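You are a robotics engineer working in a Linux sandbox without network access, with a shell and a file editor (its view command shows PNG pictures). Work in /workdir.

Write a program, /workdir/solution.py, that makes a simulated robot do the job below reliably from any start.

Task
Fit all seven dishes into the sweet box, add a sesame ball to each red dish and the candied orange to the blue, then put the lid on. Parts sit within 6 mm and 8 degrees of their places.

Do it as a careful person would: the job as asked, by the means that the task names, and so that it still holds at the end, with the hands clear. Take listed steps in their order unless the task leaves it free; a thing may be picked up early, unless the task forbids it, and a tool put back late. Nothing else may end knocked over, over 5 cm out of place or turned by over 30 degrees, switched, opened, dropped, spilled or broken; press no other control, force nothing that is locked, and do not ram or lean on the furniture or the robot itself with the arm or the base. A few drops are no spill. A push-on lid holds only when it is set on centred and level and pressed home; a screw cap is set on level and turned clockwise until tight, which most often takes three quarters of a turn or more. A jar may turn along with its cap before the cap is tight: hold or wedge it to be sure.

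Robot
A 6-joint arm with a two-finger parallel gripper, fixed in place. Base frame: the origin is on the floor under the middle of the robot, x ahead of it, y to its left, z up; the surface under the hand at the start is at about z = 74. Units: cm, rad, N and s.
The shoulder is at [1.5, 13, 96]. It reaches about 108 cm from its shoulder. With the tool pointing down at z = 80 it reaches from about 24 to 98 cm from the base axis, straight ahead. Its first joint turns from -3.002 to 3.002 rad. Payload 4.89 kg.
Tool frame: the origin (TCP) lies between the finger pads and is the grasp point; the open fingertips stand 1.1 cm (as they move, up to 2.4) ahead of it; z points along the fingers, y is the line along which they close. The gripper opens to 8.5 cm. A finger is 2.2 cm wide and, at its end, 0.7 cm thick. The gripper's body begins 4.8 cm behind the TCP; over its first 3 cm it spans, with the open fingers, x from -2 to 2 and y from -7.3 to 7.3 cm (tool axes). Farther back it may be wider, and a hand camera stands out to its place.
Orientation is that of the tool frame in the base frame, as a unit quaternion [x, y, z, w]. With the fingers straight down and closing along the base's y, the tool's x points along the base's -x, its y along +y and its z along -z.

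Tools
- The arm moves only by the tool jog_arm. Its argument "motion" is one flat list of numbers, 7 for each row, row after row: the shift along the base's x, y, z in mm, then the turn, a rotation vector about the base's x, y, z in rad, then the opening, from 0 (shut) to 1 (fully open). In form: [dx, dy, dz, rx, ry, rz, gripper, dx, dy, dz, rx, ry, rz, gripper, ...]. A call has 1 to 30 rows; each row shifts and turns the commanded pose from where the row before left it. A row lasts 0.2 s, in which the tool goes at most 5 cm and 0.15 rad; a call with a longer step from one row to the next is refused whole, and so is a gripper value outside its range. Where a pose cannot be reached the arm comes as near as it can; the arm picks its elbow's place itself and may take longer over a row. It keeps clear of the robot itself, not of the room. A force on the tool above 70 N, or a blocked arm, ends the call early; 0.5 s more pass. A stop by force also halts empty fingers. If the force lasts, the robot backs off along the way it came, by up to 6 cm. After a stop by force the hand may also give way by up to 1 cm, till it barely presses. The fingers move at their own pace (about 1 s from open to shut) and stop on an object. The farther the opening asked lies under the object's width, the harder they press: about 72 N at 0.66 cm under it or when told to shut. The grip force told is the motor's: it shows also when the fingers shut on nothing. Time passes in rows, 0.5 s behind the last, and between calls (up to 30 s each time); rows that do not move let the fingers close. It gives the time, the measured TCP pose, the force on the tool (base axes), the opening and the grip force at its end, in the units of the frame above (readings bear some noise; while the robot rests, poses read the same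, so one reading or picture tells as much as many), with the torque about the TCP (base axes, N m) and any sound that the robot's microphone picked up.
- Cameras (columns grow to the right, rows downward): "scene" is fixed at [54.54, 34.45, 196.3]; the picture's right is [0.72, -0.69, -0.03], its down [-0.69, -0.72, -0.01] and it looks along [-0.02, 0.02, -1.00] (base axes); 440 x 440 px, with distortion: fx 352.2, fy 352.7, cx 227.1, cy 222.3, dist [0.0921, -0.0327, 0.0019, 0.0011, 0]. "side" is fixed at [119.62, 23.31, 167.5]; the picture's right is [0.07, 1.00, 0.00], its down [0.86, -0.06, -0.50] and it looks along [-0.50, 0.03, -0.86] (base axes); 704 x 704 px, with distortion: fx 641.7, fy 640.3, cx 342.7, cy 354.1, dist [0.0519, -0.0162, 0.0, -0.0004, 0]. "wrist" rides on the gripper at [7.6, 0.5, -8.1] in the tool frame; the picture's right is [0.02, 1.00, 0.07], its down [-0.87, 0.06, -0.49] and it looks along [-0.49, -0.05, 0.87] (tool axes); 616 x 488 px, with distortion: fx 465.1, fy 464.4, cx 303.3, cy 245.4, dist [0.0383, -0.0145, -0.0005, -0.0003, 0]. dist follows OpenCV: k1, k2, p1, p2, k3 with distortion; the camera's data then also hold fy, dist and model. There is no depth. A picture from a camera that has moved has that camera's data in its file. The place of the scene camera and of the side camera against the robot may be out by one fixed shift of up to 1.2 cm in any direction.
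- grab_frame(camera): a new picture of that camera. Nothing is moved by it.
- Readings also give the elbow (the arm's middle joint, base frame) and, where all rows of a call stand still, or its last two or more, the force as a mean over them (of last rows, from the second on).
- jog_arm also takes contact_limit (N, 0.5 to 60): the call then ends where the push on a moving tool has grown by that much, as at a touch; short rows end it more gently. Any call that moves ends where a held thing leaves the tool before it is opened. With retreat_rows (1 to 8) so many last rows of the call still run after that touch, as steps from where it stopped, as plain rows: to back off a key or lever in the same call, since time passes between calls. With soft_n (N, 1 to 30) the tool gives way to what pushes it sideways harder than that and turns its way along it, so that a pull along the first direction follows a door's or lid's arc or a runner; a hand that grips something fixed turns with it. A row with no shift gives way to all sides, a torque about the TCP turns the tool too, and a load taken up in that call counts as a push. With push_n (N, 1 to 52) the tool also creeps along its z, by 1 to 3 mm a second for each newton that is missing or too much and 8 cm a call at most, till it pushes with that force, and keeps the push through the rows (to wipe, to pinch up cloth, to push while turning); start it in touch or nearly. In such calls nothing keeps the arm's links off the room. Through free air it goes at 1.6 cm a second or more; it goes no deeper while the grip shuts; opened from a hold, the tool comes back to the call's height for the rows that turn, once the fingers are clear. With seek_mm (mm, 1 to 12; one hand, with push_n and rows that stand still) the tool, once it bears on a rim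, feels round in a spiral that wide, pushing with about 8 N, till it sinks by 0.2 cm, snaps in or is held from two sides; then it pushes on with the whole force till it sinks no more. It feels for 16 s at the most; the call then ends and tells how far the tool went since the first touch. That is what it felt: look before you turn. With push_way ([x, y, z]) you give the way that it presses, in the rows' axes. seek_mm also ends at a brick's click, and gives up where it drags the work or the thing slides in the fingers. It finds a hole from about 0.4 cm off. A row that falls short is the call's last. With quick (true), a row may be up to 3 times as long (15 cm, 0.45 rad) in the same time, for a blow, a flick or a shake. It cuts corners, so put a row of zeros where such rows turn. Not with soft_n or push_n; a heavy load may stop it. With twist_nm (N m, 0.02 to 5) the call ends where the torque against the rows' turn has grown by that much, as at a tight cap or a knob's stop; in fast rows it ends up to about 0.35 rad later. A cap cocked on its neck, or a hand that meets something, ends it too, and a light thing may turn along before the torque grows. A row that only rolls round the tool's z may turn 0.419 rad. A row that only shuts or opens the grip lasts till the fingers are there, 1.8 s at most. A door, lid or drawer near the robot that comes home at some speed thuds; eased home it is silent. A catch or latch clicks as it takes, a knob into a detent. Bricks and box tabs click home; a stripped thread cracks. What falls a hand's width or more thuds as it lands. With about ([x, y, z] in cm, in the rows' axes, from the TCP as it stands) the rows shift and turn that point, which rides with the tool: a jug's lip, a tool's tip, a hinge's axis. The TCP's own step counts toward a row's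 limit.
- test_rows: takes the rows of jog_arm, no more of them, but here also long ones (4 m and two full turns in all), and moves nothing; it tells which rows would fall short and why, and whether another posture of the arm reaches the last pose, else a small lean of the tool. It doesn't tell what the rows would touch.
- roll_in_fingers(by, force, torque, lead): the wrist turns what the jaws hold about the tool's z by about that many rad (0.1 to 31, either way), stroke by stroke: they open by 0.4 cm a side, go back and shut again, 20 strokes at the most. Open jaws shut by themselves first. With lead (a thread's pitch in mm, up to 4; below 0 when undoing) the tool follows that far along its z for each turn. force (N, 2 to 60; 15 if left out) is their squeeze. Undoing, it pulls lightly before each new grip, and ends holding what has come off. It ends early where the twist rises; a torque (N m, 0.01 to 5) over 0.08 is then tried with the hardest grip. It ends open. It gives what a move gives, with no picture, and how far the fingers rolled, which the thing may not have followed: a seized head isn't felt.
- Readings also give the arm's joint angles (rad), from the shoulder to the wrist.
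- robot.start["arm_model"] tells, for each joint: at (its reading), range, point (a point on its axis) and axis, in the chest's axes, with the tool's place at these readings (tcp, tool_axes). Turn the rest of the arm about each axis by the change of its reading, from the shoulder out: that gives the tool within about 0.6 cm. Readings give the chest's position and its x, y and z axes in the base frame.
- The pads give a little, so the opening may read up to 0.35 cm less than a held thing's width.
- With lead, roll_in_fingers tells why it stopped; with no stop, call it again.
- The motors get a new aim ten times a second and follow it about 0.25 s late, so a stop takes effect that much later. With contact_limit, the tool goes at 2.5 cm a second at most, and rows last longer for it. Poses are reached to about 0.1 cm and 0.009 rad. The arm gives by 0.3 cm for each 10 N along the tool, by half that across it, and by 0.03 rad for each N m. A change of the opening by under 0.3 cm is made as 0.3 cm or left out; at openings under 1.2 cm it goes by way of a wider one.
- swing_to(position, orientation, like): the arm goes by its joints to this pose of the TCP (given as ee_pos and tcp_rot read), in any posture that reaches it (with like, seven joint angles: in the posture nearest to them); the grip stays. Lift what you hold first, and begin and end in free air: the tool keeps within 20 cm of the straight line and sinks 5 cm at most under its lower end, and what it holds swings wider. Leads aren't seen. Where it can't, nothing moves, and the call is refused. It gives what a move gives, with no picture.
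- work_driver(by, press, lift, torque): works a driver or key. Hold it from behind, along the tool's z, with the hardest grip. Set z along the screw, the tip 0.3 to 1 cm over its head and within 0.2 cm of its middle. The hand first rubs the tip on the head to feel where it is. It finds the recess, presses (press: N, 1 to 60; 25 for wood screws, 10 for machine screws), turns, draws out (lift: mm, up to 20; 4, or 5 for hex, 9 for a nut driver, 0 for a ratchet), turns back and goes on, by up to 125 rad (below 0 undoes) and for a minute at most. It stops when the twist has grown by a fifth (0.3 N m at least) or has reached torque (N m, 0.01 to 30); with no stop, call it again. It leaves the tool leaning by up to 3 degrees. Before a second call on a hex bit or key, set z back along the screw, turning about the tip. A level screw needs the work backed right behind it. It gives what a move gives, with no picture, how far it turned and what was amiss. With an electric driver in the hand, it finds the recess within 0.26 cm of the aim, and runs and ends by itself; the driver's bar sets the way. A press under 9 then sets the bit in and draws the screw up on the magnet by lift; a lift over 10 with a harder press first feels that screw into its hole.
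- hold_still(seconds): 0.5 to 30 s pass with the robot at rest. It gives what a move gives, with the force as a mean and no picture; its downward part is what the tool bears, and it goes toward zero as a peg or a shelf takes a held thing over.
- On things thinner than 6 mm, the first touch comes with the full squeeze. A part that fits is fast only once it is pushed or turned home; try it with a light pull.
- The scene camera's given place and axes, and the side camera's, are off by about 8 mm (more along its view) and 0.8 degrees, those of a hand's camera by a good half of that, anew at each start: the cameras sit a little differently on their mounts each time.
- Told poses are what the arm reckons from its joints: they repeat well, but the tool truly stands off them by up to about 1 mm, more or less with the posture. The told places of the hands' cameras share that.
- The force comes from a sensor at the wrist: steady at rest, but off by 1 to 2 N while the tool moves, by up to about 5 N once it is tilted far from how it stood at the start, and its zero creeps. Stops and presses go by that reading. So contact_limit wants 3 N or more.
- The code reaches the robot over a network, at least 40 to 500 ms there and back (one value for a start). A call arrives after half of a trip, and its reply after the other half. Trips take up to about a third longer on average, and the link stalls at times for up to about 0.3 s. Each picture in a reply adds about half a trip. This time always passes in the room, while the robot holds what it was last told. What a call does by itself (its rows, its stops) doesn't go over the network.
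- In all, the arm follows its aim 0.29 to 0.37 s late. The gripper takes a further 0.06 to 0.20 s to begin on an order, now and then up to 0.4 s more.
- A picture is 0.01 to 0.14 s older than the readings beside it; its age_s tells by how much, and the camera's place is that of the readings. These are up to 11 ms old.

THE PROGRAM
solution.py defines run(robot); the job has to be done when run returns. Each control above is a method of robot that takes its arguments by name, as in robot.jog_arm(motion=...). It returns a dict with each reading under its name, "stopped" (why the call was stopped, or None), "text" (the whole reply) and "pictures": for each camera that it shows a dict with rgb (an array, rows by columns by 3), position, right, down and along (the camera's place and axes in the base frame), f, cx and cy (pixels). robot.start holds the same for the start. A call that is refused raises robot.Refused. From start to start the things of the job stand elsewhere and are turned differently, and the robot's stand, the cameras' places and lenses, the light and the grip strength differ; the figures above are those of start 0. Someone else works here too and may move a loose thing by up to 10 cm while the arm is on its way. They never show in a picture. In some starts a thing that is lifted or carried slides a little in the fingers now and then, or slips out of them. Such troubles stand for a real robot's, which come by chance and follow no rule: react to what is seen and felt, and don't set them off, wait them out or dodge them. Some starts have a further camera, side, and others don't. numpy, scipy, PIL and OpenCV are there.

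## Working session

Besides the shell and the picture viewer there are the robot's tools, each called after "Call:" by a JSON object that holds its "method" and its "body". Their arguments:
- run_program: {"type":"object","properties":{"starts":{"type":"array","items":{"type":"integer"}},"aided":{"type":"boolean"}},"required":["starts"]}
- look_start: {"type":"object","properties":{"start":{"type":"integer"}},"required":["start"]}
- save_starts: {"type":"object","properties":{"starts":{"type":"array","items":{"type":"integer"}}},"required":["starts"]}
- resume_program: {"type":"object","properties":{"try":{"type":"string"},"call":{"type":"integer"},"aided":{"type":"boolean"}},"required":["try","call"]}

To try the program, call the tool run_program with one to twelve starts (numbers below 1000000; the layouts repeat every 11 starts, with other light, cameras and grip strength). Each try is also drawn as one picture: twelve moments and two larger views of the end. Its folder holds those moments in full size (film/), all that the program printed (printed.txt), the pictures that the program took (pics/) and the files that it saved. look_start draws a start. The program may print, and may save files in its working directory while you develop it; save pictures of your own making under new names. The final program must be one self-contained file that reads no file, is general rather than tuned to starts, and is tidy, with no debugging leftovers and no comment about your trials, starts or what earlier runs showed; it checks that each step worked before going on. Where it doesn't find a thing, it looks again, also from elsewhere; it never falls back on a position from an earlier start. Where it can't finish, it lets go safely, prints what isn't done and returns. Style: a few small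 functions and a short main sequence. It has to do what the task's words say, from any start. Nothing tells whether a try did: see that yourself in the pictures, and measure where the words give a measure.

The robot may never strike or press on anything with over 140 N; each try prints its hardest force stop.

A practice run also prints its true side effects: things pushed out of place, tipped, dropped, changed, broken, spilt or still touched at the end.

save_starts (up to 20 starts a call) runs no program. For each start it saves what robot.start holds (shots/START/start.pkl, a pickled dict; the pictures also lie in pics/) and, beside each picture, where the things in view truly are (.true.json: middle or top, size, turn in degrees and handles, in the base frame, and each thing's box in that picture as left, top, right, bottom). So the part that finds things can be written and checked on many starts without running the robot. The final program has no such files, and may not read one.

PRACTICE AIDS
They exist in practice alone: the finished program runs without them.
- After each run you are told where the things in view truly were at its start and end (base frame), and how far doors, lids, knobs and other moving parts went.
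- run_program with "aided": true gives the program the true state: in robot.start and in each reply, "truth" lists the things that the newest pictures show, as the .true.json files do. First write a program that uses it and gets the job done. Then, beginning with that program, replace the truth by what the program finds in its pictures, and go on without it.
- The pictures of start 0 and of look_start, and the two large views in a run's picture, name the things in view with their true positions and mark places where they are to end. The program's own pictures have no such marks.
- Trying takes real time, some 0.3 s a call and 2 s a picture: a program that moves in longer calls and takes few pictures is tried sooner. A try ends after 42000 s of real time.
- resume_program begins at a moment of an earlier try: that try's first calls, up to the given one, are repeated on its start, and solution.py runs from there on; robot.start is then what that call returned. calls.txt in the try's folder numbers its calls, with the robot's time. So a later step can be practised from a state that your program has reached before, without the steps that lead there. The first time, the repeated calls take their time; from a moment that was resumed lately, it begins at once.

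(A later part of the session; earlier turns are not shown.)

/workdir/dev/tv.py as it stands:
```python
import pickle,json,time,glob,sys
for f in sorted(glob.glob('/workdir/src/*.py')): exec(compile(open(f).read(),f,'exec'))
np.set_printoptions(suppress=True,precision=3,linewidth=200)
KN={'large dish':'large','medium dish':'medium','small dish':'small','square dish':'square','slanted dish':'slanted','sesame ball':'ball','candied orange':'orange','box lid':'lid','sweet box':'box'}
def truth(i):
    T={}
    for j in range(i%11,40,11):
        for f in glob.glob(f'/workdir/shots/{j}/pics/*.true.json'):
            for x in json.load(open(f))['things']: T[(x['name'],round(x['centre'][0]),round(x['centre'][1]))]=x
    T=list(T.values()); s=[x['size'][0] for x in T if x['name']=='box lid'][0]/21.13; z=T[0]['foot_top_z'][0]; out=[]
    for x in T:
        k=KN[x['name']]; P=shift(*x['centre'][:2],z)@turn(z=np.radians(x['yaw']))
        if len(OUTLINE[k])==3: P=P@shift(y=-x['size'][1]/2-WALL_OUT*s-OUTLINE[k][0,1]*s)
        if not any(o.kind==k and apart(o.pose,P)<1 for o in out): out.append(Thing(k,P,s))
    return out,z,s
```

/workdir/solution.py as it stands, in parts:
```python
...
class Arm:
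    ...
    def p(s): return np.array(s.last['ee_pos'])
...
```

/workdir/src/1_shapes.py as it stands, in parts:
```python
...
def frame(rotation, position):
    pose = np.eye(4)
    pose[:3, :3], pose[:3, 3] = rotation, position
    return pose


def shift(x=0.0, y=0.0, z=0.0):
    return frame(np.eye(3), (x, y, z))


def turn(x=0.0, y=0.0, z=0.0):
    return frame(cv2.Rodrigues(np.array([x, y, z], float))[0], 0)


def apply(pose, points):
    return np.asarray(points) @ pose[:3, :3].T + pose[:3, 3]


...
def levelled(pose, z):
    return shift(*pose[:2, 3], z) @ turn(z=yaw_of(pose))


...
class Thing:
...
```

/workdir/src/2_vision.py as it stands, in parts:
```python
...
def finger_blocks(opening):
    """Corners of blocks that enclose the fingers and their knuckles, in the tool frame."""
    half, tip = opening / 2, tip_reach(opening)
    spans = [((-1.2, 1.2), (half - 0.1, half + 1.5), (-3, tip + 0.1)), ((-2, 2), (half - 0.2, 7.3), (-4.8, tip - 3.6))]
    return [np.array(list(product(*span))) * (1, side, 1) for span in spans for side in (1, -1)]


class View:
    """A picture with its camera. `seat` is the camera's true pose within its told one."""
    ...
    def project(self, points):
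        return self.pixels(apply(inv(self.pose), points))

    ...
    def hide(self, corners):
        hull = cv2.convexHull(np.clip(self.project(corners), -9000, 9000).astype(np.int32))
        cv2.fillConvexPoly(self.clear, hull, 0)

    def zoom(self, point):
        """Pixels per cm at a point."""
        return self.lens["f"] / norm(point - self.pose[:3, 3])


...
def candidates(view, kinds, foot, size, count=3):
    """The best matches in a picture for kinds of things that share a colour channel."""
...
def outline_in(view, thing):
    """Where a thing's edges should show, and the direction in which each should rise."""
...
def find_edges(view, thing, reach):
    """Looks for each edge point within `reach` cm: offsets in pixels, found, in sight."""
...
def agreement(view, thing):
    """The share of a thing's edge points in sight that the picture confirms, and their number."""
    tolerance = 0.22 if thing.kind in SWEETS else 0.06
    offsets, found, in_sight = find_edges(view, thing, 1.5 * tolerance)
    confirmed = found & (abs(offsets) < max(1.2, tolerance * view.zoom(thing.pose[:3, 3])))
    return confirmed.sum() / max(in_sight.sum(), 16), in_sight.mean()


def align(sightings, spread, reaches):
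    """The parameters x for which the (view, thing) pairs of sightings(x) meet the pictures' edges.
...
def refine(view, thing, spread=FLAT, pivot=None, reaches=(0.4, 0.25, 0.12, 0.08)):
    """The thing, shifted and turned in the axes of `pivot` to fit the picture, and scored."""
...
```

```bash
cd /workdir/src && cat > 3_arm.py <<'EOF'
# ---------------------------------------------------------------- the arm

UPPER_ARM, FOREARM, ARM_OFFSET, WRIST_LINK, HAND = 42.5, 39.2, 12.7, 10.0, 24.2
FULL_OPENING = 8.5
DOWN = turn(y=np.pi)


class Arm:
    """Moves the tool to poses, and keeps track of the pose that it was last told."""

    def __init__(self, robot):
        self.robot, self.reading = robot, robot.start
        self.shoulder = np.add(robot.start["chest position"], robot.start["arm_model"]["point"][0])
        self.aim, self.opening = self.tool, FULL_OPENING

    @property
    def tool(self):
        return frame(Rotation.from_quat(self.reading["tcp_rot"]).as_matrix(), self.reading["ee_pos"])

    @property
    def width(self):
        return self.reading["gripper_width"]

    def bearing(self, point):
        return np.arctan2(point[1] - self.shoulder[1], point[0] - self.shoulder[0])

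    def posture(self, pose):
        """A tool pose as the arm's heading and stretch, the TCP's height and the wrist's angles."""
        x, y, _ = pose[:3, 3] - HAND * pose[:3, 2] - self.shoulder
        radius = np.sqrt(max(x * x + y * y - ARM_OFFSET ** 2, 1.0))
        heading = np.arctan2(y, x) - np.arctan2(ARM_OFFSET, radius)
        pitch, roll, spin = Rotation.from_matrix((turn(z=-heading) @ pose @ DOWN)[:3, :3]).as_euler("YXZ")
        return np.array([heading, radius - WRIST_LINK * np.cos(pitch), pose[2, 3], pitch, roll, spin])

    def pose_of(self, posture):
        heading, stretch, height, pitch, roll, spin = posture
        axes = turn(z=heading) @ turn(y=pitch) @ turn(x=roll) @ turn(z=spin) @ DOWN
        wrist = self.shoulder + apply(turn(z=heading), (stretch + WRIST_LINK * np.cos(pitch), ARM_OFFSET, 0))
        return shift(*(wrist + HAND * axes[:3, 2])[:2], height) @ axes

    def reaches(self, *poses):
        for _, stretch, height, pitch, roll, spin in map(self.posture, poses):
            rise = height - self.shoulder[2] + HAND * np.cos(pitch) * np.cos(roll) + WRIST_LINK * np.sin(pitch)
            span = np.hypot(stretch, rise)
            if not (17 < span < UPPER_ARM + FOREARM - 0.4 and -0.9 < pitch < 0.6 and abs(roll) < 0.7 and abs(spin) < 2.97):
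                return False
            bend = np.arccos((UPPER_ARM ** 2 + span ** 2 - FOREARM ** 2) / (2 * UPPER_ARM * span))
            if np.arctan2(stretch, rise) - bend < -0.22:  # the upper arm would lean back against the stand
                return False
        return True

    def follow(self, poses, **options):
        """One row for each pose. False if the arm ended short of the last."""
        rows = []
        for before, after in zip([self.aim] + poses, poses):
            twist = Rotation.from_matrix(after[:3, :3] @ before[:3, :3].T).as_rotvec()
            rows.append([*(10 * (after - before)[:3, 3]), *twist, self.opening / FULL_OPENING])
        for first in range(0, len(rows), 30):
            self.reading = self.robot.jog_arm(motion=np.ravel(rows[first:first + 30]).tolist(), **options)
            if self.reading["stopped"] or "out of reach" in self.reading["text"]:
                self.rest()
                self.aim = self.tool
                return False
        self.aim = poses[-1]
        return True

    def line(self, start, end, step):
        twist = Rotation.from_matrix(end[:3, :3] @ start[:3, :3].T).as_rotvec()
        way = (end - start)[:3, 3]
        count = int(max(norm(way) / step, norm(twist) / 0.12)) + 1
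        return [frame((turn(*twist * t) @ start)[:3, :3], start[:3, 3] + way * t) for t in np.arange(1, count + 1) / count]

    def move(self, pose, step=2.0, **options):
        return self.follow(self.line(self.aim, pose, step), **options)

    def travel(self, pose, height, step=4.0):
        """Rises to at least `height`, swings round the base and comes down on the pose."""
        start, end = (shift(z=max(0, height - p[2, 3])) @ p for p in (self.aim, pose))
        postures = self.posture(start), self.posture(end)
        arc = [self.pose_of(posture) for posture in np.linspace(*postures, 11)]
        count = max(len(self.line(a, b, step / 10)) for a, b in zip(arc, arc[1:]))
        count = max(count, int(abs(np.diff(postures, axis=0)[0, [0, 3, 4, 5]]).sum() / 0.14) + 1)
        arc = [self.pose_of(posture) for posture in np.linspace(*postures, count + 1)[1:]]
        return self.follow(self.line(self.aim, start, step / 2) + arc + self.line(end, pose, step / 2))

    def grip(self, opening):
        self.opening = opening
        self.follow([self.aim])

    def rest(self):
        self.reading = self.robot.hold_still(seconds=0.5)


EOF
cat > 4_bench.py <<'EOF'
# ---------------------------------------------------------------- what is where

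ROUGH_TABLE = 74.0
COUNT = {"large": 2, "medium": 1, "small": 2, "square": 1, "slanted": 1, "ball": 2, "orange": 1, "lid": 1}
SURVEY = [(88, 0), (88, -0.42), (88, -0.84), (52, -0.9), (52, -0.3), (52, 0.3), (52, 0.9), (88, 0.84), (88, 0.42)]


class Bench:
    """The table, the box and the things around it, as the cameras last showed them."""

    def __init__(self, robot):
        self.robot, self.arm = robot, Arm(robot)
        self.bracket = inv(self.arm.tool) @ View(robot.start["pictures"]["wrist"]).told
        self.seat, self.table, self.size = np.eye(4), ROUGH_TABLE, 1.0
        self.box, self.loose = None, []

    @property
    def safe_height(self):
        return self.table + KNOB_TOP * self.size + 5

    def picture(self):
        self.arm.rest()
        view = View(self.robot.grab_frame(camera="wrist")["pictures"]["wrist"], self.seat)
        for block in finger_blocks(self.arm.width):
            view.hide(apply(self.arm.tool, block))
        return view

    def look_at(self, point, distance, heading=0.0, lean=0.15):
        """A wrist picture with the point above the fingers, taken as nearly as asked."""
        eye = self.bracket @ turn(x=0.1)
        options = product((0, 0.15, -0.15, 0.3, -0.3, 0.45, -0.45, 0.6, 0.75), (0, 0.5, -0.5, 1, -1, 2, -2), (1, 0.85, 0.7))
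        for more_lean, more_heading, nearer in sorted(options, key=lambda o: abs(o[0]) + abs(o[1]) / 2 - o[2]):
            sight = turn(z=self.arm.bearing(point) + heading + more_heading) @ turn(y=-lean - more_lean) @ DOWN
            pose = shift(*point) @ sight @ turn(z=QUARTER) @ shift(z=-distance * nearer) @ inv(eye)
            pose = shift(z=max(0, self.safe_height - pose[2, 3])) @ pose
            if self.arm.reaches(pose):
                self.arm.travel(self.arm.pose_of(self.arm.posture(pose)), self.safe_height)
                break
        return self.picture()

    def look_around(self, thing, distance):
        point = thing.pose[:3, 3] + (0, 0, TOP[thing.kind])
        return [self.look_at(point, distance * far, heading, lean)
                for heading, lean, far in ((-2.6, 0.55, 1), (-1.3, 0.1, 1), (0, 0.6, 1), (1.2, 0.55, 1.2), (2.4, 0.1, 1))]


EOF
cat > ../dev/rec.py <<'EOF'


import pickle as _pickle, traceback as _tb, time as _time
class _Rec:
    def __init__(s, robot):
        s._r = robot; s.start = robot.start; s.Refused = robot.Refused; s.log = [("start", {}, robot.start)]
    def __getattr__(s, name):
        def call(**kw):
            r = getattr(s._r, name)(**kw)
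            s.log.append((name, kw, {k: v for k, v in r.items() if k != "pictures"}))
            extra = [l for l in r["text"].split("\n") if l.startswith(("stopped", "out of", "sound", "heard")) or "thud" in l]
            if extra: print("  #%d" % (len(s.log) - 1), [e[:110] for e in extra if "changed by as much" not in e] or "touch", r.get("ee_pos"), r.get("gripper_width"))
            return r
        return call
_run = run
def run(robot):
    global _REC
    _REC = _Rec(robot); np.set_printoptions(suppress=True, precision=3, linewidth=200)
    try: _run(_REC)
    except Exception: print(_tb.format_exc())
    print("cpu %.0f" % _time.process_time())
    _pickle.dump(_REC.log, open("log.pkl", "wb"))
EOF
cat > ../dev/collect.py <<'EOF'
def run(robot):
    b = Bench(robot); v = View(robot.start["pictures"]["scene"])
    box = max((candidates(v, ["box"], 74, q, 1)[0] for q in np.arange(.94, 1.2, .03)), key=lambda t: t.score)
    b.look_at(box.pose[:3, 3], 42); b.look_around(box, 34)
    for r, a in SURVEY:
        a += b.arm.bearing(box.pose[:3, 3]); b.look_at(np.array([6 + r * np.cos(a), r * np.sin(a), 76]), 46)
    T = sorted((t for t in robot.start["truth"] if t["name"].split()[0] in ("large", "medium", "square", "slanted")), key=lambda t: abs(np.hypot(*t["centre"][:2]) - 66))
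    b.look_around(Thing("square", shift(*T[0]["centre"][:2], 74), 1), 24)
    for t in robot.start["truth"]:
        if t["name"].split()[0] in ("small", "sesame", "candied", "box"): b.look_at(np.array(t["centre"]), 34 if t["name"] == "box lid" else 24)
EOF
cat *.py ../dev/collect.py ../dev/rec.py > ../solution.py
```

```text
(no output)
```

Call:
{"method": "run_program", "body": {"starts": [6,7,8,9,11,21], "aided": true}}

```text
start 6: the program ran to its end; ended at 132 s after 79 calls; force stops 0; side effects: none; picture: runs/010_start6/film.png
truly, at the start (base frame, cm): large dish middle [96.8, 18.5, 75.0], turned 17.0 degrees; large dish middle [93.9, 38.7, 75.0], turned 55.0 degrees; medium dish middle [79.0, 50.1, 75.0], turned 152.0 degrees; small dish middle [35.3, 50.6, 75.0], turned -51.0 degrees; small dish middle [22.6, 66.1, 75.0], turned -42.0 degrees; square dish middle [76.2, 6.1, 75.0], turned -53.0 degrees; slanted dish middle [80.3, 30.8, 75.0], turned -82.0 degrees; sesame ball middle [45.5, 25.2, 75.2], turned -102.0 degrees; sesame ball middle [13.4, 77.3, 75.2], turned -23.0 degrees; candied orange middle [27.0, 50.6, 74.4], turned -132.0 degrees; box lid middle [52.8, 76.9, 77.1], turned -108.0 degrees
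truly, at the end (base frame, cm): large dish middle [96.8, 18.5, 75.0], turned 17.0 degrees; large dish middle [93.9, 38.7, 75.0], turned 55.0 degrees; medium dish middle [79.0, 50.1, 75.0], turned 152.0 degrees; small dish middle [35.3, 50.6, 75.0], turned -51.0 degrees; small dish middle [22.6, 66.1, 75.0], turned -42.0 degrees; square dish middle [76.2, 6.1, 75.0], turned -53.0 degrees; slanted dish middle [80.3, 30.8, 75.0], turned -82.0 degrees; sesame ball middle [45.5, 25.2, 75.2], turned -102.0 degrees; sesame ball middle [13.4, 77.3, 75.2], turned -23.0 degrees; candied orange middle [27.0, 50.6, 74.4], turned -132.0 degrees; box lid middle [52.8, 76.9, 77.1], turned -108.0 degrees; sweet box middle [60.4, 45.4, 74.5], turned 4.0 degrees
cpu 4

start 7: the program ran to its end; ended at 153 s after 78 calls; force stops 0; side effects: none; picture: runs/010_start7/film.png
truly, at the start (base frame, cm): large dish middle [108.0, 13.7, 75.6], turned 170.0 degrees; large dish middle [109.3, -15.9, 75.6], turned 134.0 degrees; medium dish middle [91.0, -5.2, 75.6], turned -79.0 degrees; small dish middle [82.7, -14.7, 75.6], turned -39.0 degrees; small dish middle [59.2, 31.7, 75.6], turned -11.0 degrees; square dish middle [69.5, 65.9, 75.6], turned -121.0 degrees; slanted dish middle [67.4, -7.5, 75.6], turned 116.0 degrees; sesame ball middle [59.9, 13.9, 75.8], turned -175.0 degrees; sesame ball middle [56.0, 63.6, 75.8], turned -146.0 degrees; candied orange middle [46.4, 32.3, 74.9], turned 118.0 degrees; box lid middle [80.4, 44.1, 77.7], turned -168.0 degrees; sweet box middle [77.7, 14.9, 75.1], turned -69.0 degrees
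truly, at the end (base frame, cm): large dish middle [108.0, 13.7, 75.6], turned 170.0 degrees; large dish middle [109.3, -15.9, 75.6], turned 134.0 degrees; medium dish middle [91.0, -5.2, 75.6], turned -79.0 degrees; small dish middle [82.7, -14.7, 75.6], turned -39.0 degrees; small dish middle [59.2, 31.7, 75.6], turned -11.0 degrees; square dish middle [69.5, 65.9, 75.6], turned -121.0 degrees; slanted dish middle [67.4, -7.5, 75.6], turned 116.0 degrees; sesame ball middle [59.9, 13.9, 75.8], turned -175.0 degrees; sesame ball middle [56.0, 63.6, 75.8], turned -146.0 degrees; candied orange middle [46.4, 32.3, 74.9], turned 118.0 degrees; box lid middle [80.4, 44.1, 77.7], turned -168.0 degrees; sweet box middle [77.7, 14.9, 75.1], turned -69.0 degrees
cpu 3

start 8: the program ran to its end; ended at 138 s after 78 calls; force stops 0; side effects: none; picture: runs/010_start8/film.png
truly, at the start (base frame, cm): large dish middle [89.1, 50.0, 76.2], turned -14.0 degrees; large dish middle [92.8, 3.6, 76.2], turned -177.0 degrees; medium dish middle [68.6, -0.3, 76.2], turned -169.0 degrees; small dish middle [67.3, 14.0, 76.2], turned -142.0 degrees; small dish middle [37.4, 35.7, 76.2], turned 5.0 degrees; square dish middle [46.7, 42.1, 76.2], turned 8.0 degrees; slanted dish middle [80.8, 19.4, 76.2], turned -83.0 degrees; sesame ball middle [51.3, 24.4, 76.4], turned 144.0 degrees; sesame ball middle [29.2, 62.0, 76.4], turned -7.0 degrees; candied orange middle [26.2, 50.5, 75.5], turned 48.0 degrees; box lid middle [65.0, 67.8, 78.3], turned -56.0 degrees
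truly, at the end (base frame, cm): large dish middle [89.1, 50.0, 76.2], turned -14.0 degrees; large dish middle [92.8, 3.6, 76.2], turned -177.0 degrees; medium dish middle [68.6, -0.3, 76.2], turned -169.0 degrees; small dish middle [67.3, 14.0, 76.2], turned -142.0 degrees; small dish middle [37.4, 35.7, 76.2], turned 5.0 degrees; square dish middle [46.7, 42.1, 76.2], turned 8.0 degrees; slanted dish middle [80.8, 19.4, 76.2], turned -83.0 degrees; sesame ball middle [51.3, 24.4, 76.4], turned 144.0 degrees; sesame ball middle [29.2, 62.0, 76.4], turned -7.0 degrees; candied orange middle [26.2, 50.5, 75.5], turned 48.0 degrees; box lid middle [65.0, 67.8, 78.3], turned -56.0 degrees; sweet box middle [66.7, 33.6, 75.7], turned -54.0 degrees
cpu 4

start 9: the program ran to its end; ended at 130 s after 78 calls; force stops 0; side effects: none; picture: runs/010_start9/film.png
truly, at the start (base frame, cm): large dish middle [77.2, 34.2, 74.6], turned 130.0 degrees; large dish middle [89.7, 25.0, 74.6], turned -47.0 degrees; medium dish middle [83.4, 12.4, 74.6], turned 148.0 degrees; small dish middle [26.4, 44.4, 74.6], turned -92.0 degrees; small dish middle [70.5, 17.3, 74.6], turned -50.0 degrees; square dish middle [54.1, 15.2, 74.6], turned -171.0 degrees; slanted dish middle [80.2, 50.2, 74.6], turned -160.0 degrees; sesame ball middle [30.4, 34.3, 74.7], turned -27.0 degrees; sesame ball middle [34.9, 47.0, 74.7], turned 5.0 degrees; candied orange middle [19.0, 48.0, 73.9], turned -179.0 degrees; box lid middle [37.8, 75.9, 76.6], turned 147.0 degrees; sweet box middle [54.5, 37.2, 74.1], turned -77.0 degrees
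truly, at the end (base frame, cm): large dish middle [77.2, 34.2, 74.6], turned 130.0 degrees; large dish middle [89.7, 25.0, 74.6], turned -47.0 degrees; medium dish middle [83.4, 12.4, 74.6], turned 148.0 degrees; small dish middle [26.4, 44.4, 74.6], turned -92.0 degrees; small dish middle [70.5, 17.3, 74.6], turned -50.0 degrees; square dish middle [54.1, 15.2, 74.6], turned -171.0 degrees; slanted dish middle [80.2, 50.2, 74.6], turned -160.0 degrees; sesame ball middle [30.4, 34.3, 74.7], turned -27.0 degrees; sesame ball middle [34.9, 47.0, 74.7], turned 5.0 degrees; candied orange middle [19.0, 48.0, 73.9], turned -179.0 degrees; box lid middle [37.8, 75.9, 76.6], turned 147.0 degrees
cpu 3

start 11: the program ran to its end; ended at 157 s after 78 calls; force stops 0; side effects: none; picture: runs/010_start11/film.png
truly, at the start (base frame, cm): large dish middle [82.4, 6.4, 75.5], turned 65.0 degrees; large dish middle [96.3, 30.2, 75.5], turned -105.0 degrees; medium dish middle [51.4, 26.3, 75.5], turned -122.0 degrees; small dish middle [75.4, 15.8, 75.5], turned -162.0 degrees; small dish middle [11.6, 74.5, 75.5], turned -75.0 degrees; square dish middle [31.8, 46.5, 75.5], turned 100.0 degrees; slanted dish middle [73.9, 27.5, 75.5], turned 60.0 degrees; sesame ball middle [40.9, 37.5, 75.7], turned -16.0 degrees; sesame ball middle [86.6, 48.4, 75.7], turned 43.0 degrees; candied orange middle [30.1, 58.3, 74.9], turned -113.0 degrees; box lid middle [43.0, 74.1, 77.5], turned -37.0 degrees; sweet box middle [67.5, 44.7, 75.1], turned -78.0 degrees
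truly, at the end (base frame, cm): large dish middle [82.4, 6.4, 75.5], turned 65.0 degrees; large dish middle [96.3, 30.2, 75.5], turned -105.0 degrees; medium dish middle [51.4, 26.3, 75.5], turned -122.0 degrees; small dish middle [75.4, 15.8, 75.5], turned -162.0 degrees; small dish middle [11.6, 74.5, 75.5], turned -75.0 degrees; square dish middle [31.8, 46.5, 75.5], turned 100.0 degrees; slanted dish middle [73.9, 27.5, 75.5], turned 60.0 degrees; sesame ball middle [40.9, 37.5, 75.7], turned -16.0 degrees; sesame ball middle [86.6, 48.4, 75.7], turned 43.0 degrees; candied orange middle [30.1, 58.3, 74.9], turned -113.0 degrees; box lid middle [43.0, 74.1, 77.5], turned -37.0 degrees
cpu 4

start 21: the program ran to its end; ended at 140 s after 78 calls; force stops 0; side effects: none; picture: runs/010_start21/film.png
truly, at the start (base frame, cm): large dish middle [78.5, 65.0, 76.1], turned -52.0 degrees; large dish middle [94.3, 45.8, 76.1], turned -123.0 degrees; medium dish middle [41.3, 37.0, 76.1], turned -23.0 degrees; small dish middle [67.9, 19.4, 76.1], turned -110.0 degrees; small dish middle [24.8, 66.2, 76.1], turned 105.0 degrees; square dish middle [89.4, 23.4, 76.1], turned -17.0 degrees; slanted dish middle [81.2, 37.6, 76.1], turned -29.0 degrees; sesame ball middle [12.6, 73.0, 76.3], turned -10.0 degrees; sesame ball middle [21.7, 89.5, 76.3], turned 6.0 degrees; candied orange middle [33.1, 51.7, 75.4], turned -168.0 degrees; box lid middle [41.5, 80.4, 78.3], turned 55.0 degrees
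truly, at the end (base frame, cm): large dish middle [78.5, 65.0, 76.1], turned -52.0 degrees; large dish middle [94.3, 45.8, 76.1], turned -123.0 degrees; medium dish middle [41.3, 37.0, 76.1], turned -23.0 degrees; small dish middle [67.9, 19.4, 76.1], turned -110.0 degrees; small dish middle [24.8, 66.2, 76.1], turned 105.0 degrees; square dish middle [89.4, 23.4, 76.1], turned -17.0 degrees; slanted dish middle [81.2, 37.6, 76.1], turned -29.0 degrees; sesame ball middle [12.6, 73.0, 76.3], turned -10.0 degrees; sesame ball middle [21.7, 89.5, 76.3], turned 6.0 degrees; candied orange middle [33.1, 51.7, 75.4], turned -168.0 degrees; box lid middle [41.5, 80.4, 78.3], turned 55.0 degrees; sweet box middle [55.9, 51.1, 75.6], turned -46.0 degrees
cpu 4
```

```bash
cd /workdir/dev && cat >> tv.py <<'EOF'
def load(run,only=None):
    log=pickle.load(open(f'/workdir/runs/{run}/log.pkl','rb')); views=[]; last=None
    for i,(name,kw,r) in enumerate(log):
        if 'ee_pos' in r: last=r
        if name=='grab_frame' and kw['camera']=='wrist' and (only is None or i in only):
            f=f'/workdir/runs/{run}/pics/{i:03d}_wrist'; p=json.load(open(f+'.json')); p['rgb']=cv2.imread(f+'.png')[:,:,::-1]
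            v=View(p); v.tool=frame(Rotation.from_quat(last['tcp_rot']).as_matrix(),last['ee_pos']); v.n=i; v.truth=r.get('truth'); v.reading=last
            for b in finger_blocks(last['gripper_width']): v.hide(apply(v.tool,b))
            views.append(v)
    return log,views
def draw(v,things,scale=1):
    im=v.rgb[:,:,::-1].astype(np.uint8).copy(); im[v.clear==0]//=2
    for t in things:
        px,_=outline_in(v,t); o,f,s=find_edges(v,t,.1)
        for p,ff,oo in zip(px,f,o): cv2.circle(im,tuple(np.rint(p*4).clip(-1e5,1e5).astype(int).tolist()),3,(0,255,0) if ff and abs(oo)<1.5 else (255,0,255),-1,cv2.LINE_AA,2)
        cv2.putText(im,'%s %.2f'%(t.kind,t.score),tuple(px.mean(0).clip(-1e4,1e4).astype(int).tolist()),0,.5,(255,255,255),1)
    cv2.putText(im,str(getattr(v,'n','')),(5,25),0,.9,(255,255,255),2)
    return cv2.resize(im,None,fx=scale,fy=scale,interpolation=cv2.INTER_AREA)
def mont(ims,n=3):
    ims=list(ims)
    while len(ims)%n: ims.append(ims[0]*0)
    cv2.imwrite('/workdir/dev/a.png',np.vstack([np.hstack(ims[k:k+n]) for k in range(0,len(ims),n)]))
EOF
cat > t2.py <<'EOF'
from tv import *
def adjust(groups,seat,reaches):
    def state(x):
        things=[Thing(t.kind,t.pose@shift(*d[:2],x[6])@turn(z=d[2]),t.size+x[7]) for (t,_),d in zip(groups,x[8:].reshape(-1,3))]
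        for _,vs in groups:
            for v in vs: v.seat=seat@shift(*x[:3])@turn(*x[3:6])
        return things
    x=align(lambda x:[(v,t) for t,(_,vs) in zip(state(x),groups) for v in vs],[.3]*3+[.006]*3+[1,.03]+[1,1,.1]*len(groups),reaches)
    return state(x),groups[0][1][0].seat
def sv(S): return np.r_[S[:3,3],Rotation.from_matrix(S[:3,:3]).as_rotvec()*10]
cal={}
for i in [6,7,8,9,11,21]:
    log,V=load(f'010_start{i}'); T,z,s=truth(i); sc=View(log[0][2]['pictures']['scene'])
    b=max((candidates(sc,['box'],74,q,1)[0] for q in np.arange(.94,1.2,.03)),key=lambda t:t.score)
    b=max((candidates(V[0],['box'],74,b.size*q,1)[0] for q in (.96,.98,1,1.02,1.04)),key=lambda t:t.score)
    t0=time.time(); (b,),S=adjust([(b,V[:6])],np.eye(4),(2,1.2,.6,.3,.15,.1))
    print(i,'truth z %.2f s %.3f'%(z,s)); print('  box ',sv(S),'z %.2f s %.3f'%(b.pose[2,3],b.size),np.array([agreement(v,b)[0] for v in V[:6]]),b.pose[:2,3],'%.1fs'%(time.time()-t0))
    for v in V: v.seat=S
    d=min([t for t in T if t.kind in ("large","medium","square","slanted")],key=lambda t:norm(V[15].project(t.pose[:3,3])-(308,200)))
    d=refine(V[16],Thing(d.kind,levelled(d.pose,b.pose[2,3]),b.size))
    (d2,),S2=adjust([(d,V[15:20])],S,(.3,.15,.1,.1))
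    print('  dish',sv(S2),'z %.2f s %.3f'%(d2.pose[2,3],d2.size),np.array([agreement(v,d2)[0] for v in V[15:20]]),d.kind)
    (b,d),S=adjust([(b,V[:6]),(d,V[15:20])],S,(.3,.15,.1,.1))
    print('  both',sv(S),'z %.2f s %.3f'%(b.pose[2,3],b.size))
    cal[i]=(S,b.pose,b.size)
pickle.dump(cal,open('cal.pkl','wb'))
EOF
python3 t2.py
```

```text
Traceback (most recent call last):
  File "/workdir/dev/t2.py", line 13, in <module>
    log,V=load(f'010_start{i}'); T,z,s=truth(i); sc=View(log[0][2]['pictures']['scene'])
          ~~~~^^^^^^^^^^^^^^^^^
  File "/workdir/dev/tv.py", line 21, in load
    f=f'/workdir/runs/{run}/pics/{i:03d}_wrist'; p=json.load(open(f+'.json')); p['rgb']=cv2.imread(f+'.png')[:,:,::-1]
                                                             ~~~~^^^^^^^^^^^
FileNotFoundError: [Errno 2] No such file or directory: '/workdir/runs/010_start6/pics/003_wrist.json'
```

```bash
cd /workdir; ls runs/010_start6/pics | tr '\n' ' '; head -7 runs/010_start6/calls.txt; df -h . | tail -1; du -sh runs/010_start6
```

```text
000_scene.json 000_scene.png 000_side.json 000_side.png 000_wrist.json 000_wrist.png 004_wrist.json 004_wrist.png 008_wrist.json 008_wrist.png 012_wrist.json 012_wrist.png 016_wrist.json 016_wrist.png 020_wrist.json 020_wrist.png 023_wrist.json 023_wrist.png 027_wrist.json 027_wrist.png 031_wrist.json 031_wrist.png 034_wrist.json 034_wrist.png 038_wrist.json 038_wrist.png 041_wrist.json 041_wrist.png 045_wrist.json 045_wrist.png 048_wrist.json 048_wrist.png 052_wrist.json 052_wrist.png 056_wrist.json 056_wrist.png 061_wrist.json 061_wrist.png 065_wrist.json 065_wrist.png 069_wrist.json 069_wrist.png 073_wrist.json 073_wrist.png 076_wrist.json 076_wrist.png 080_wrist.json 080_wrist.png 083_wrist.json 083_wrist.png 087_wrist.json 087_wrist.png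 091_wrist.json 091_wrist.png 094_wrist.json 094_wrist.png 098_wrist.json 098_wrist.png 1 6.6 s jog_arm
2 7.7 s hold_still
3 7.8 s grab_frame
4 13.3 s jog_arm
5 14.4 s hold_still
6 14.4 s grab_frame
7 18.8 s jog_arm
/dev/vda        252G  1.8G   80G   3% /
17M	runs/010_start6
```

```bash
cd /workdir/dev && python3 - <<'EOF'
s=open('tv.py').read()
s=s.replace("views=[]; last=None\n","views=[]; last=None\n    files=iter(sorted(glob.glob(f'/workdir/runs/{run}/pics/*_wrist.png'),key=lambda f:int(f.split('/')[-1].split('_')[0]))[1:])\n")
s=s.replace("kw['camera']=='wrist' and (only is None or i in only):\n            f=f'/workdir/runs/{run}/pics/{i:03d}_wrist'; ","kw['camera']=='wrist':\n            f=next(files)[:-4]\n            if only is not None and i not in only: continue\n            ")
open('tv.py','w').write(s)
EOF
python3 t2.py
```

```text
6 truth z 73.40 s 1.065
  box  [-0.355 -0.097 -0.025  0.01  -0.093  0.082] z 73.38 s 1.066 [0.851 0.76  0.712 0.762 0.77  0.601] [60.375 45.378] 0.1s
  dish [-0.365  0.044  0.018  0.056 -0.084  0.09 ] z 73.38 s 1.063 [0.727 0.734 0.977 0.938 0.664] square
  both [-0.323  0.    -0.095  0.033 -0.103  0.099] z 73.37 s 1.068
7 truth z 74.00 s 1.079
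  box  [ 0.053  0.325 -0.008  0.001 -0.02  -0.052] z 73.98 s 1.082 [0.73  0.624 0.653 0.617 0.673 0.674] [77.567 14.868] 0.1s
  dish [ 0.16   0.208 -0.034 -0.042 -0.046 -0.066] z 73.92 s 1.085 [0.737 0.704 0.704 0.868 0.664] slanted
  both [ 0.139  0.345 -0.04   0.005 -0.041 -0.063] z 73.96 s 1.084
8 truth z 74.50 s 1.088
  box  [-0.056 -0.043  0.264 -0.023  0.006  0.006] z 74.56 s 1.087 [0.69  0.498 0.582 0.343 0.71  0.641] [66.542 33.529] 0.1s
  dish [-0.142 -0.152  0.3   -0.042  0.032  0.012] z 74.41 s 1.089 [0.572 0.605 0.757 0.77  0.579] medium
  both [-0.119 -0.114  0.288 -0.035  0.02   0.027] z 74.46 s 1.089
9 truth z 73.00 s 1.032
  box  [ 0.035 -0.051 -0.1    0.006  0.04  -0.064] z 73.01 s 1.037 [0.685 0.513 0.707 0.802 0.649 0.681] [54.497 37.279] 0.1s
  dish [ 0.172  0.008 -0.123  0.031 -0.003 -0.08 ] z 72.96 s 1.038 [0.406 0.656 0.781 0.82  0.664] square
  both [ 0.09  -0.02  -0.246  0.012  0.028 -0.079] z 72.97 s 1.042
11 truth z 74.00 s 1.003
  box  [-0.154 -0.066 -0.017  0.023 -0.015 -0.043] z 74.05 s 1.001 [0.621 0.556 0.605 0.595 0.56  0.653] [67.495 44.593] 0.1s
  dish [-0.176  0.012 -0.128  0.045 -0.01  -0.044] z 73.92 s 1.006 [0.737 0.763 0.704 0.743 0.638] medium
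  both [-0.185  0.057 -0.117  0.055 -0.004 -0.058] z 73.99 s 1.006
21 truth z 74.40 s 1.122
  box  [ 0.092  0.145 -0.349 -0.041 -0.054 -0.068] z 74.48 s 1.122 [0.758 0.669 0.75  0.665 0.73  0.649] [55.869 51.118] 0.1s
  dish [ 0.115  0.172 -0.381 -0.015 -0.053 -0.077] z 74.37 s 1.125 [0.895 0.697 0.671 0.882 0.809] medium
  both [ 0.136  0.139 -0.458 -0.041 -0.06  -0.1  ] z 74.42 s 1.127
```

```bash
cd /workdir/dev && cat > t3.py <<'EOF'
from tv import *
cal=pickle.load(open('cal.pkl','rb')); ims=[]
for i in [6,7,8,9,11,21]:
    log,V=load(f'010_start{i}'); T,z,s=truth(i); S,bp,s=cal[i]
    for v in V: v.seat=S
    d=min([t for t in T if t.kind in ("large","medium","square","slanted")],key=lambda t:norm(V[15].project(t.pose[:3,3])-(308,200)))
    d=refine(V[16],Thing(d.kind,levelled(d.pose,bp[2,3]),s)); b=Thing('box',bp,s)
    for t,vs in [(b,V[:6]),(d,V[15:20])]:
        m=''
        for v in vs:
            r=refine(v,t); o,f,_=find_edges(v,r,.15); n=len(o)//2; k=10/v.zoom(t.pose[:3,3])
            m+=' | %4.1f %4.1f a%.2f in%4.1f out%4.1f'%(*(10*(r.pose-t.pose)[:2,3]),r.score,np.median(o[:n][f[:n]])*k,np.median(o[n:][f[n:]])*k)
        print(i,t.kind[:3],m)
    if i in(8,9,11): ims+=[draw(V[3],[refine(V[3],b)]),draw(V[15],[refine(V[15],d)])]
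mont(ims[::2]+ims[1::2])
EOF
python3 t3.py
```

```text
6 box  | -0.1 -0.1 a0.86 in-0.0 out 0.1 | -0.0  0.1 a0.83 in 0.1 out 0.0 |  0.0  0.1 a0.73 in 0.1 out 0.0 |  0.1  0.1 a0.85 in 0.0 out-0.0 |  0.1 -0.0 a0.73 in 0.1 out 0.1 | -0.1 -0.1 a0.67 in 0.1 out 0.1
6 squ  | -0.1  0.2 a0.81 in-0.0 out 0.1 |  0.0 -0.0 a0.76 in 0.0 out 0.1 | -0.1  0.0 a0.97 in 0.0 out 0.0 |  0.1  0.2 a0.94 in-0.0 out 0.0 |  0.0 -0.1 a0.84 in 0.0 out 0.0
7 box  |  0.0 -0.2 a0.75 in 0.0 out-0.0 | -0.0  0.1 a0.65 in 0.1 out-0.0 | -0.0 -0.0 a0.67 in 0.1 out 0.0 | -0.0  0.2 a0.64 in-0.1 out 0.1 |  0.3  0.2 a0.78 in-0.1 out 0.1 | -0.0 -0.1 a0.67 in 0.1 out 0.0
7 sla  | -0.1  0.3 a0.82 in 0.1 out 0.1 |  0.0 -0.0 a0.73 in 0.1 out 0.0 |  0.0 -0.2 a0.76 in 0.0 out 0.1 | -0.1 -0.2 a0.89 in 0.0 out 0.0 | -0.0  0.3 a0.70 in 0.1 out 0.1
8 box  | -0.0 -0.0 a0.74 in-0.0 out 0.0 | -0.2 -0.3 a0.48 in 0.1 out-0.1 | -0.1 -0.1 a0.52 in 0.1 out-0.0 | -0.1  0.2 a0.49 in-0.1 out 0.1 | -0.1  0.2 a0.66 in-0.0 out-0.0 |  0.1 -0.2 a0.58 in 0.0 out-0.0
8 med  | -0.1 -0.1 a0.85 in 0.0 out 0.0 |  0.0 -0.0 a0.82 in-0.0 out 0.0 | -0.2 -0.0 a0.75 in-0.1 out 0.1 | -0.0 -0.2 a0.78 in-0.1 out 0.0 | -0.2  0.2 a0.78 in-0.0 out-0.0
9 box  |  0.1 -0.3 a0.82 in 0.0 out 0.0 |  0.2 -0.2 a0.71 in-0.1 out 0.1 | -0.1  0.0 a0.74 in 0.1 out 0.0 |  0.1 -0.0 a0.81 in-0.0 out 0.0 | -0.1  0.2 a0.83 in-0.0 out 0.0 | -0.0  0.1 a0.79 in 0.1 out 0.0
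9 squ  |  0.4  0.1 a0.82 in-0.0 out 0.0 |  0.0  0.0 a0.79 in-0.0 out 0.0 |  0.0  0.0 a0.76 in 0.0 out 0.0 | -0.1  0.2 a0.87 in 0.0 out-0.0 |  0.2  0.2 a0.75 in 0.0 out-0.0
11 box  |  0.2 -0.0 a0.68 in-0.0 out-0.0 |  0.1 -0.3 a0.64 in 0.0 out 0.0 | -0.1  0.1 a0.73 in 0.1 out-0.0 |  0.4  0.3 a0.56 in-0.1 out 0.0 | -0.1  0.0 a0.56 in-0.1 out 0.1 |  0.0  0.0 a0.70 in 0.1 out-0.0
11 med  |  0.2  0.2 a0.80 in-0.0 out 0.0 | -0.0 -0.0 a0.76 in 0.0 out 0.0 | -0.2 -0.1 a0.58 in-0.1 out 0.1 |  0.1 -0.2 a0.85 in-0.1 out-0.0 | -0.1  0.0 a0.72 in-0.1 out-0.0
21 box  | -0.0 -0.0 a0.81 in 0.1 out 0.0 |  0.1 -0.3 a0.73 in 0.1 out-0.1 | -0.1  0.0 a0.77 in 0.1 out 0.0 |  0.2  0.2 a0.73 in-0.1 out 0.1 |  0.1 -0.0 a0.92 in-0.0 out 0.0 |  0.1  0.0 a0.68 in 0.1 out-0.0
21 med  | -0.2  0.2 a0.88 in-0.0 out-0.0 | -0.0  0.0 a0.76 in 0.1 out 0.0 | -0.4  0.1 a0.79 in 0.0 out 0.0 | -0.2  0.2 a0.88 in-0.0 out-0.1 | -0.3  0.1 a0.87 in-0.0 out 0.0
```

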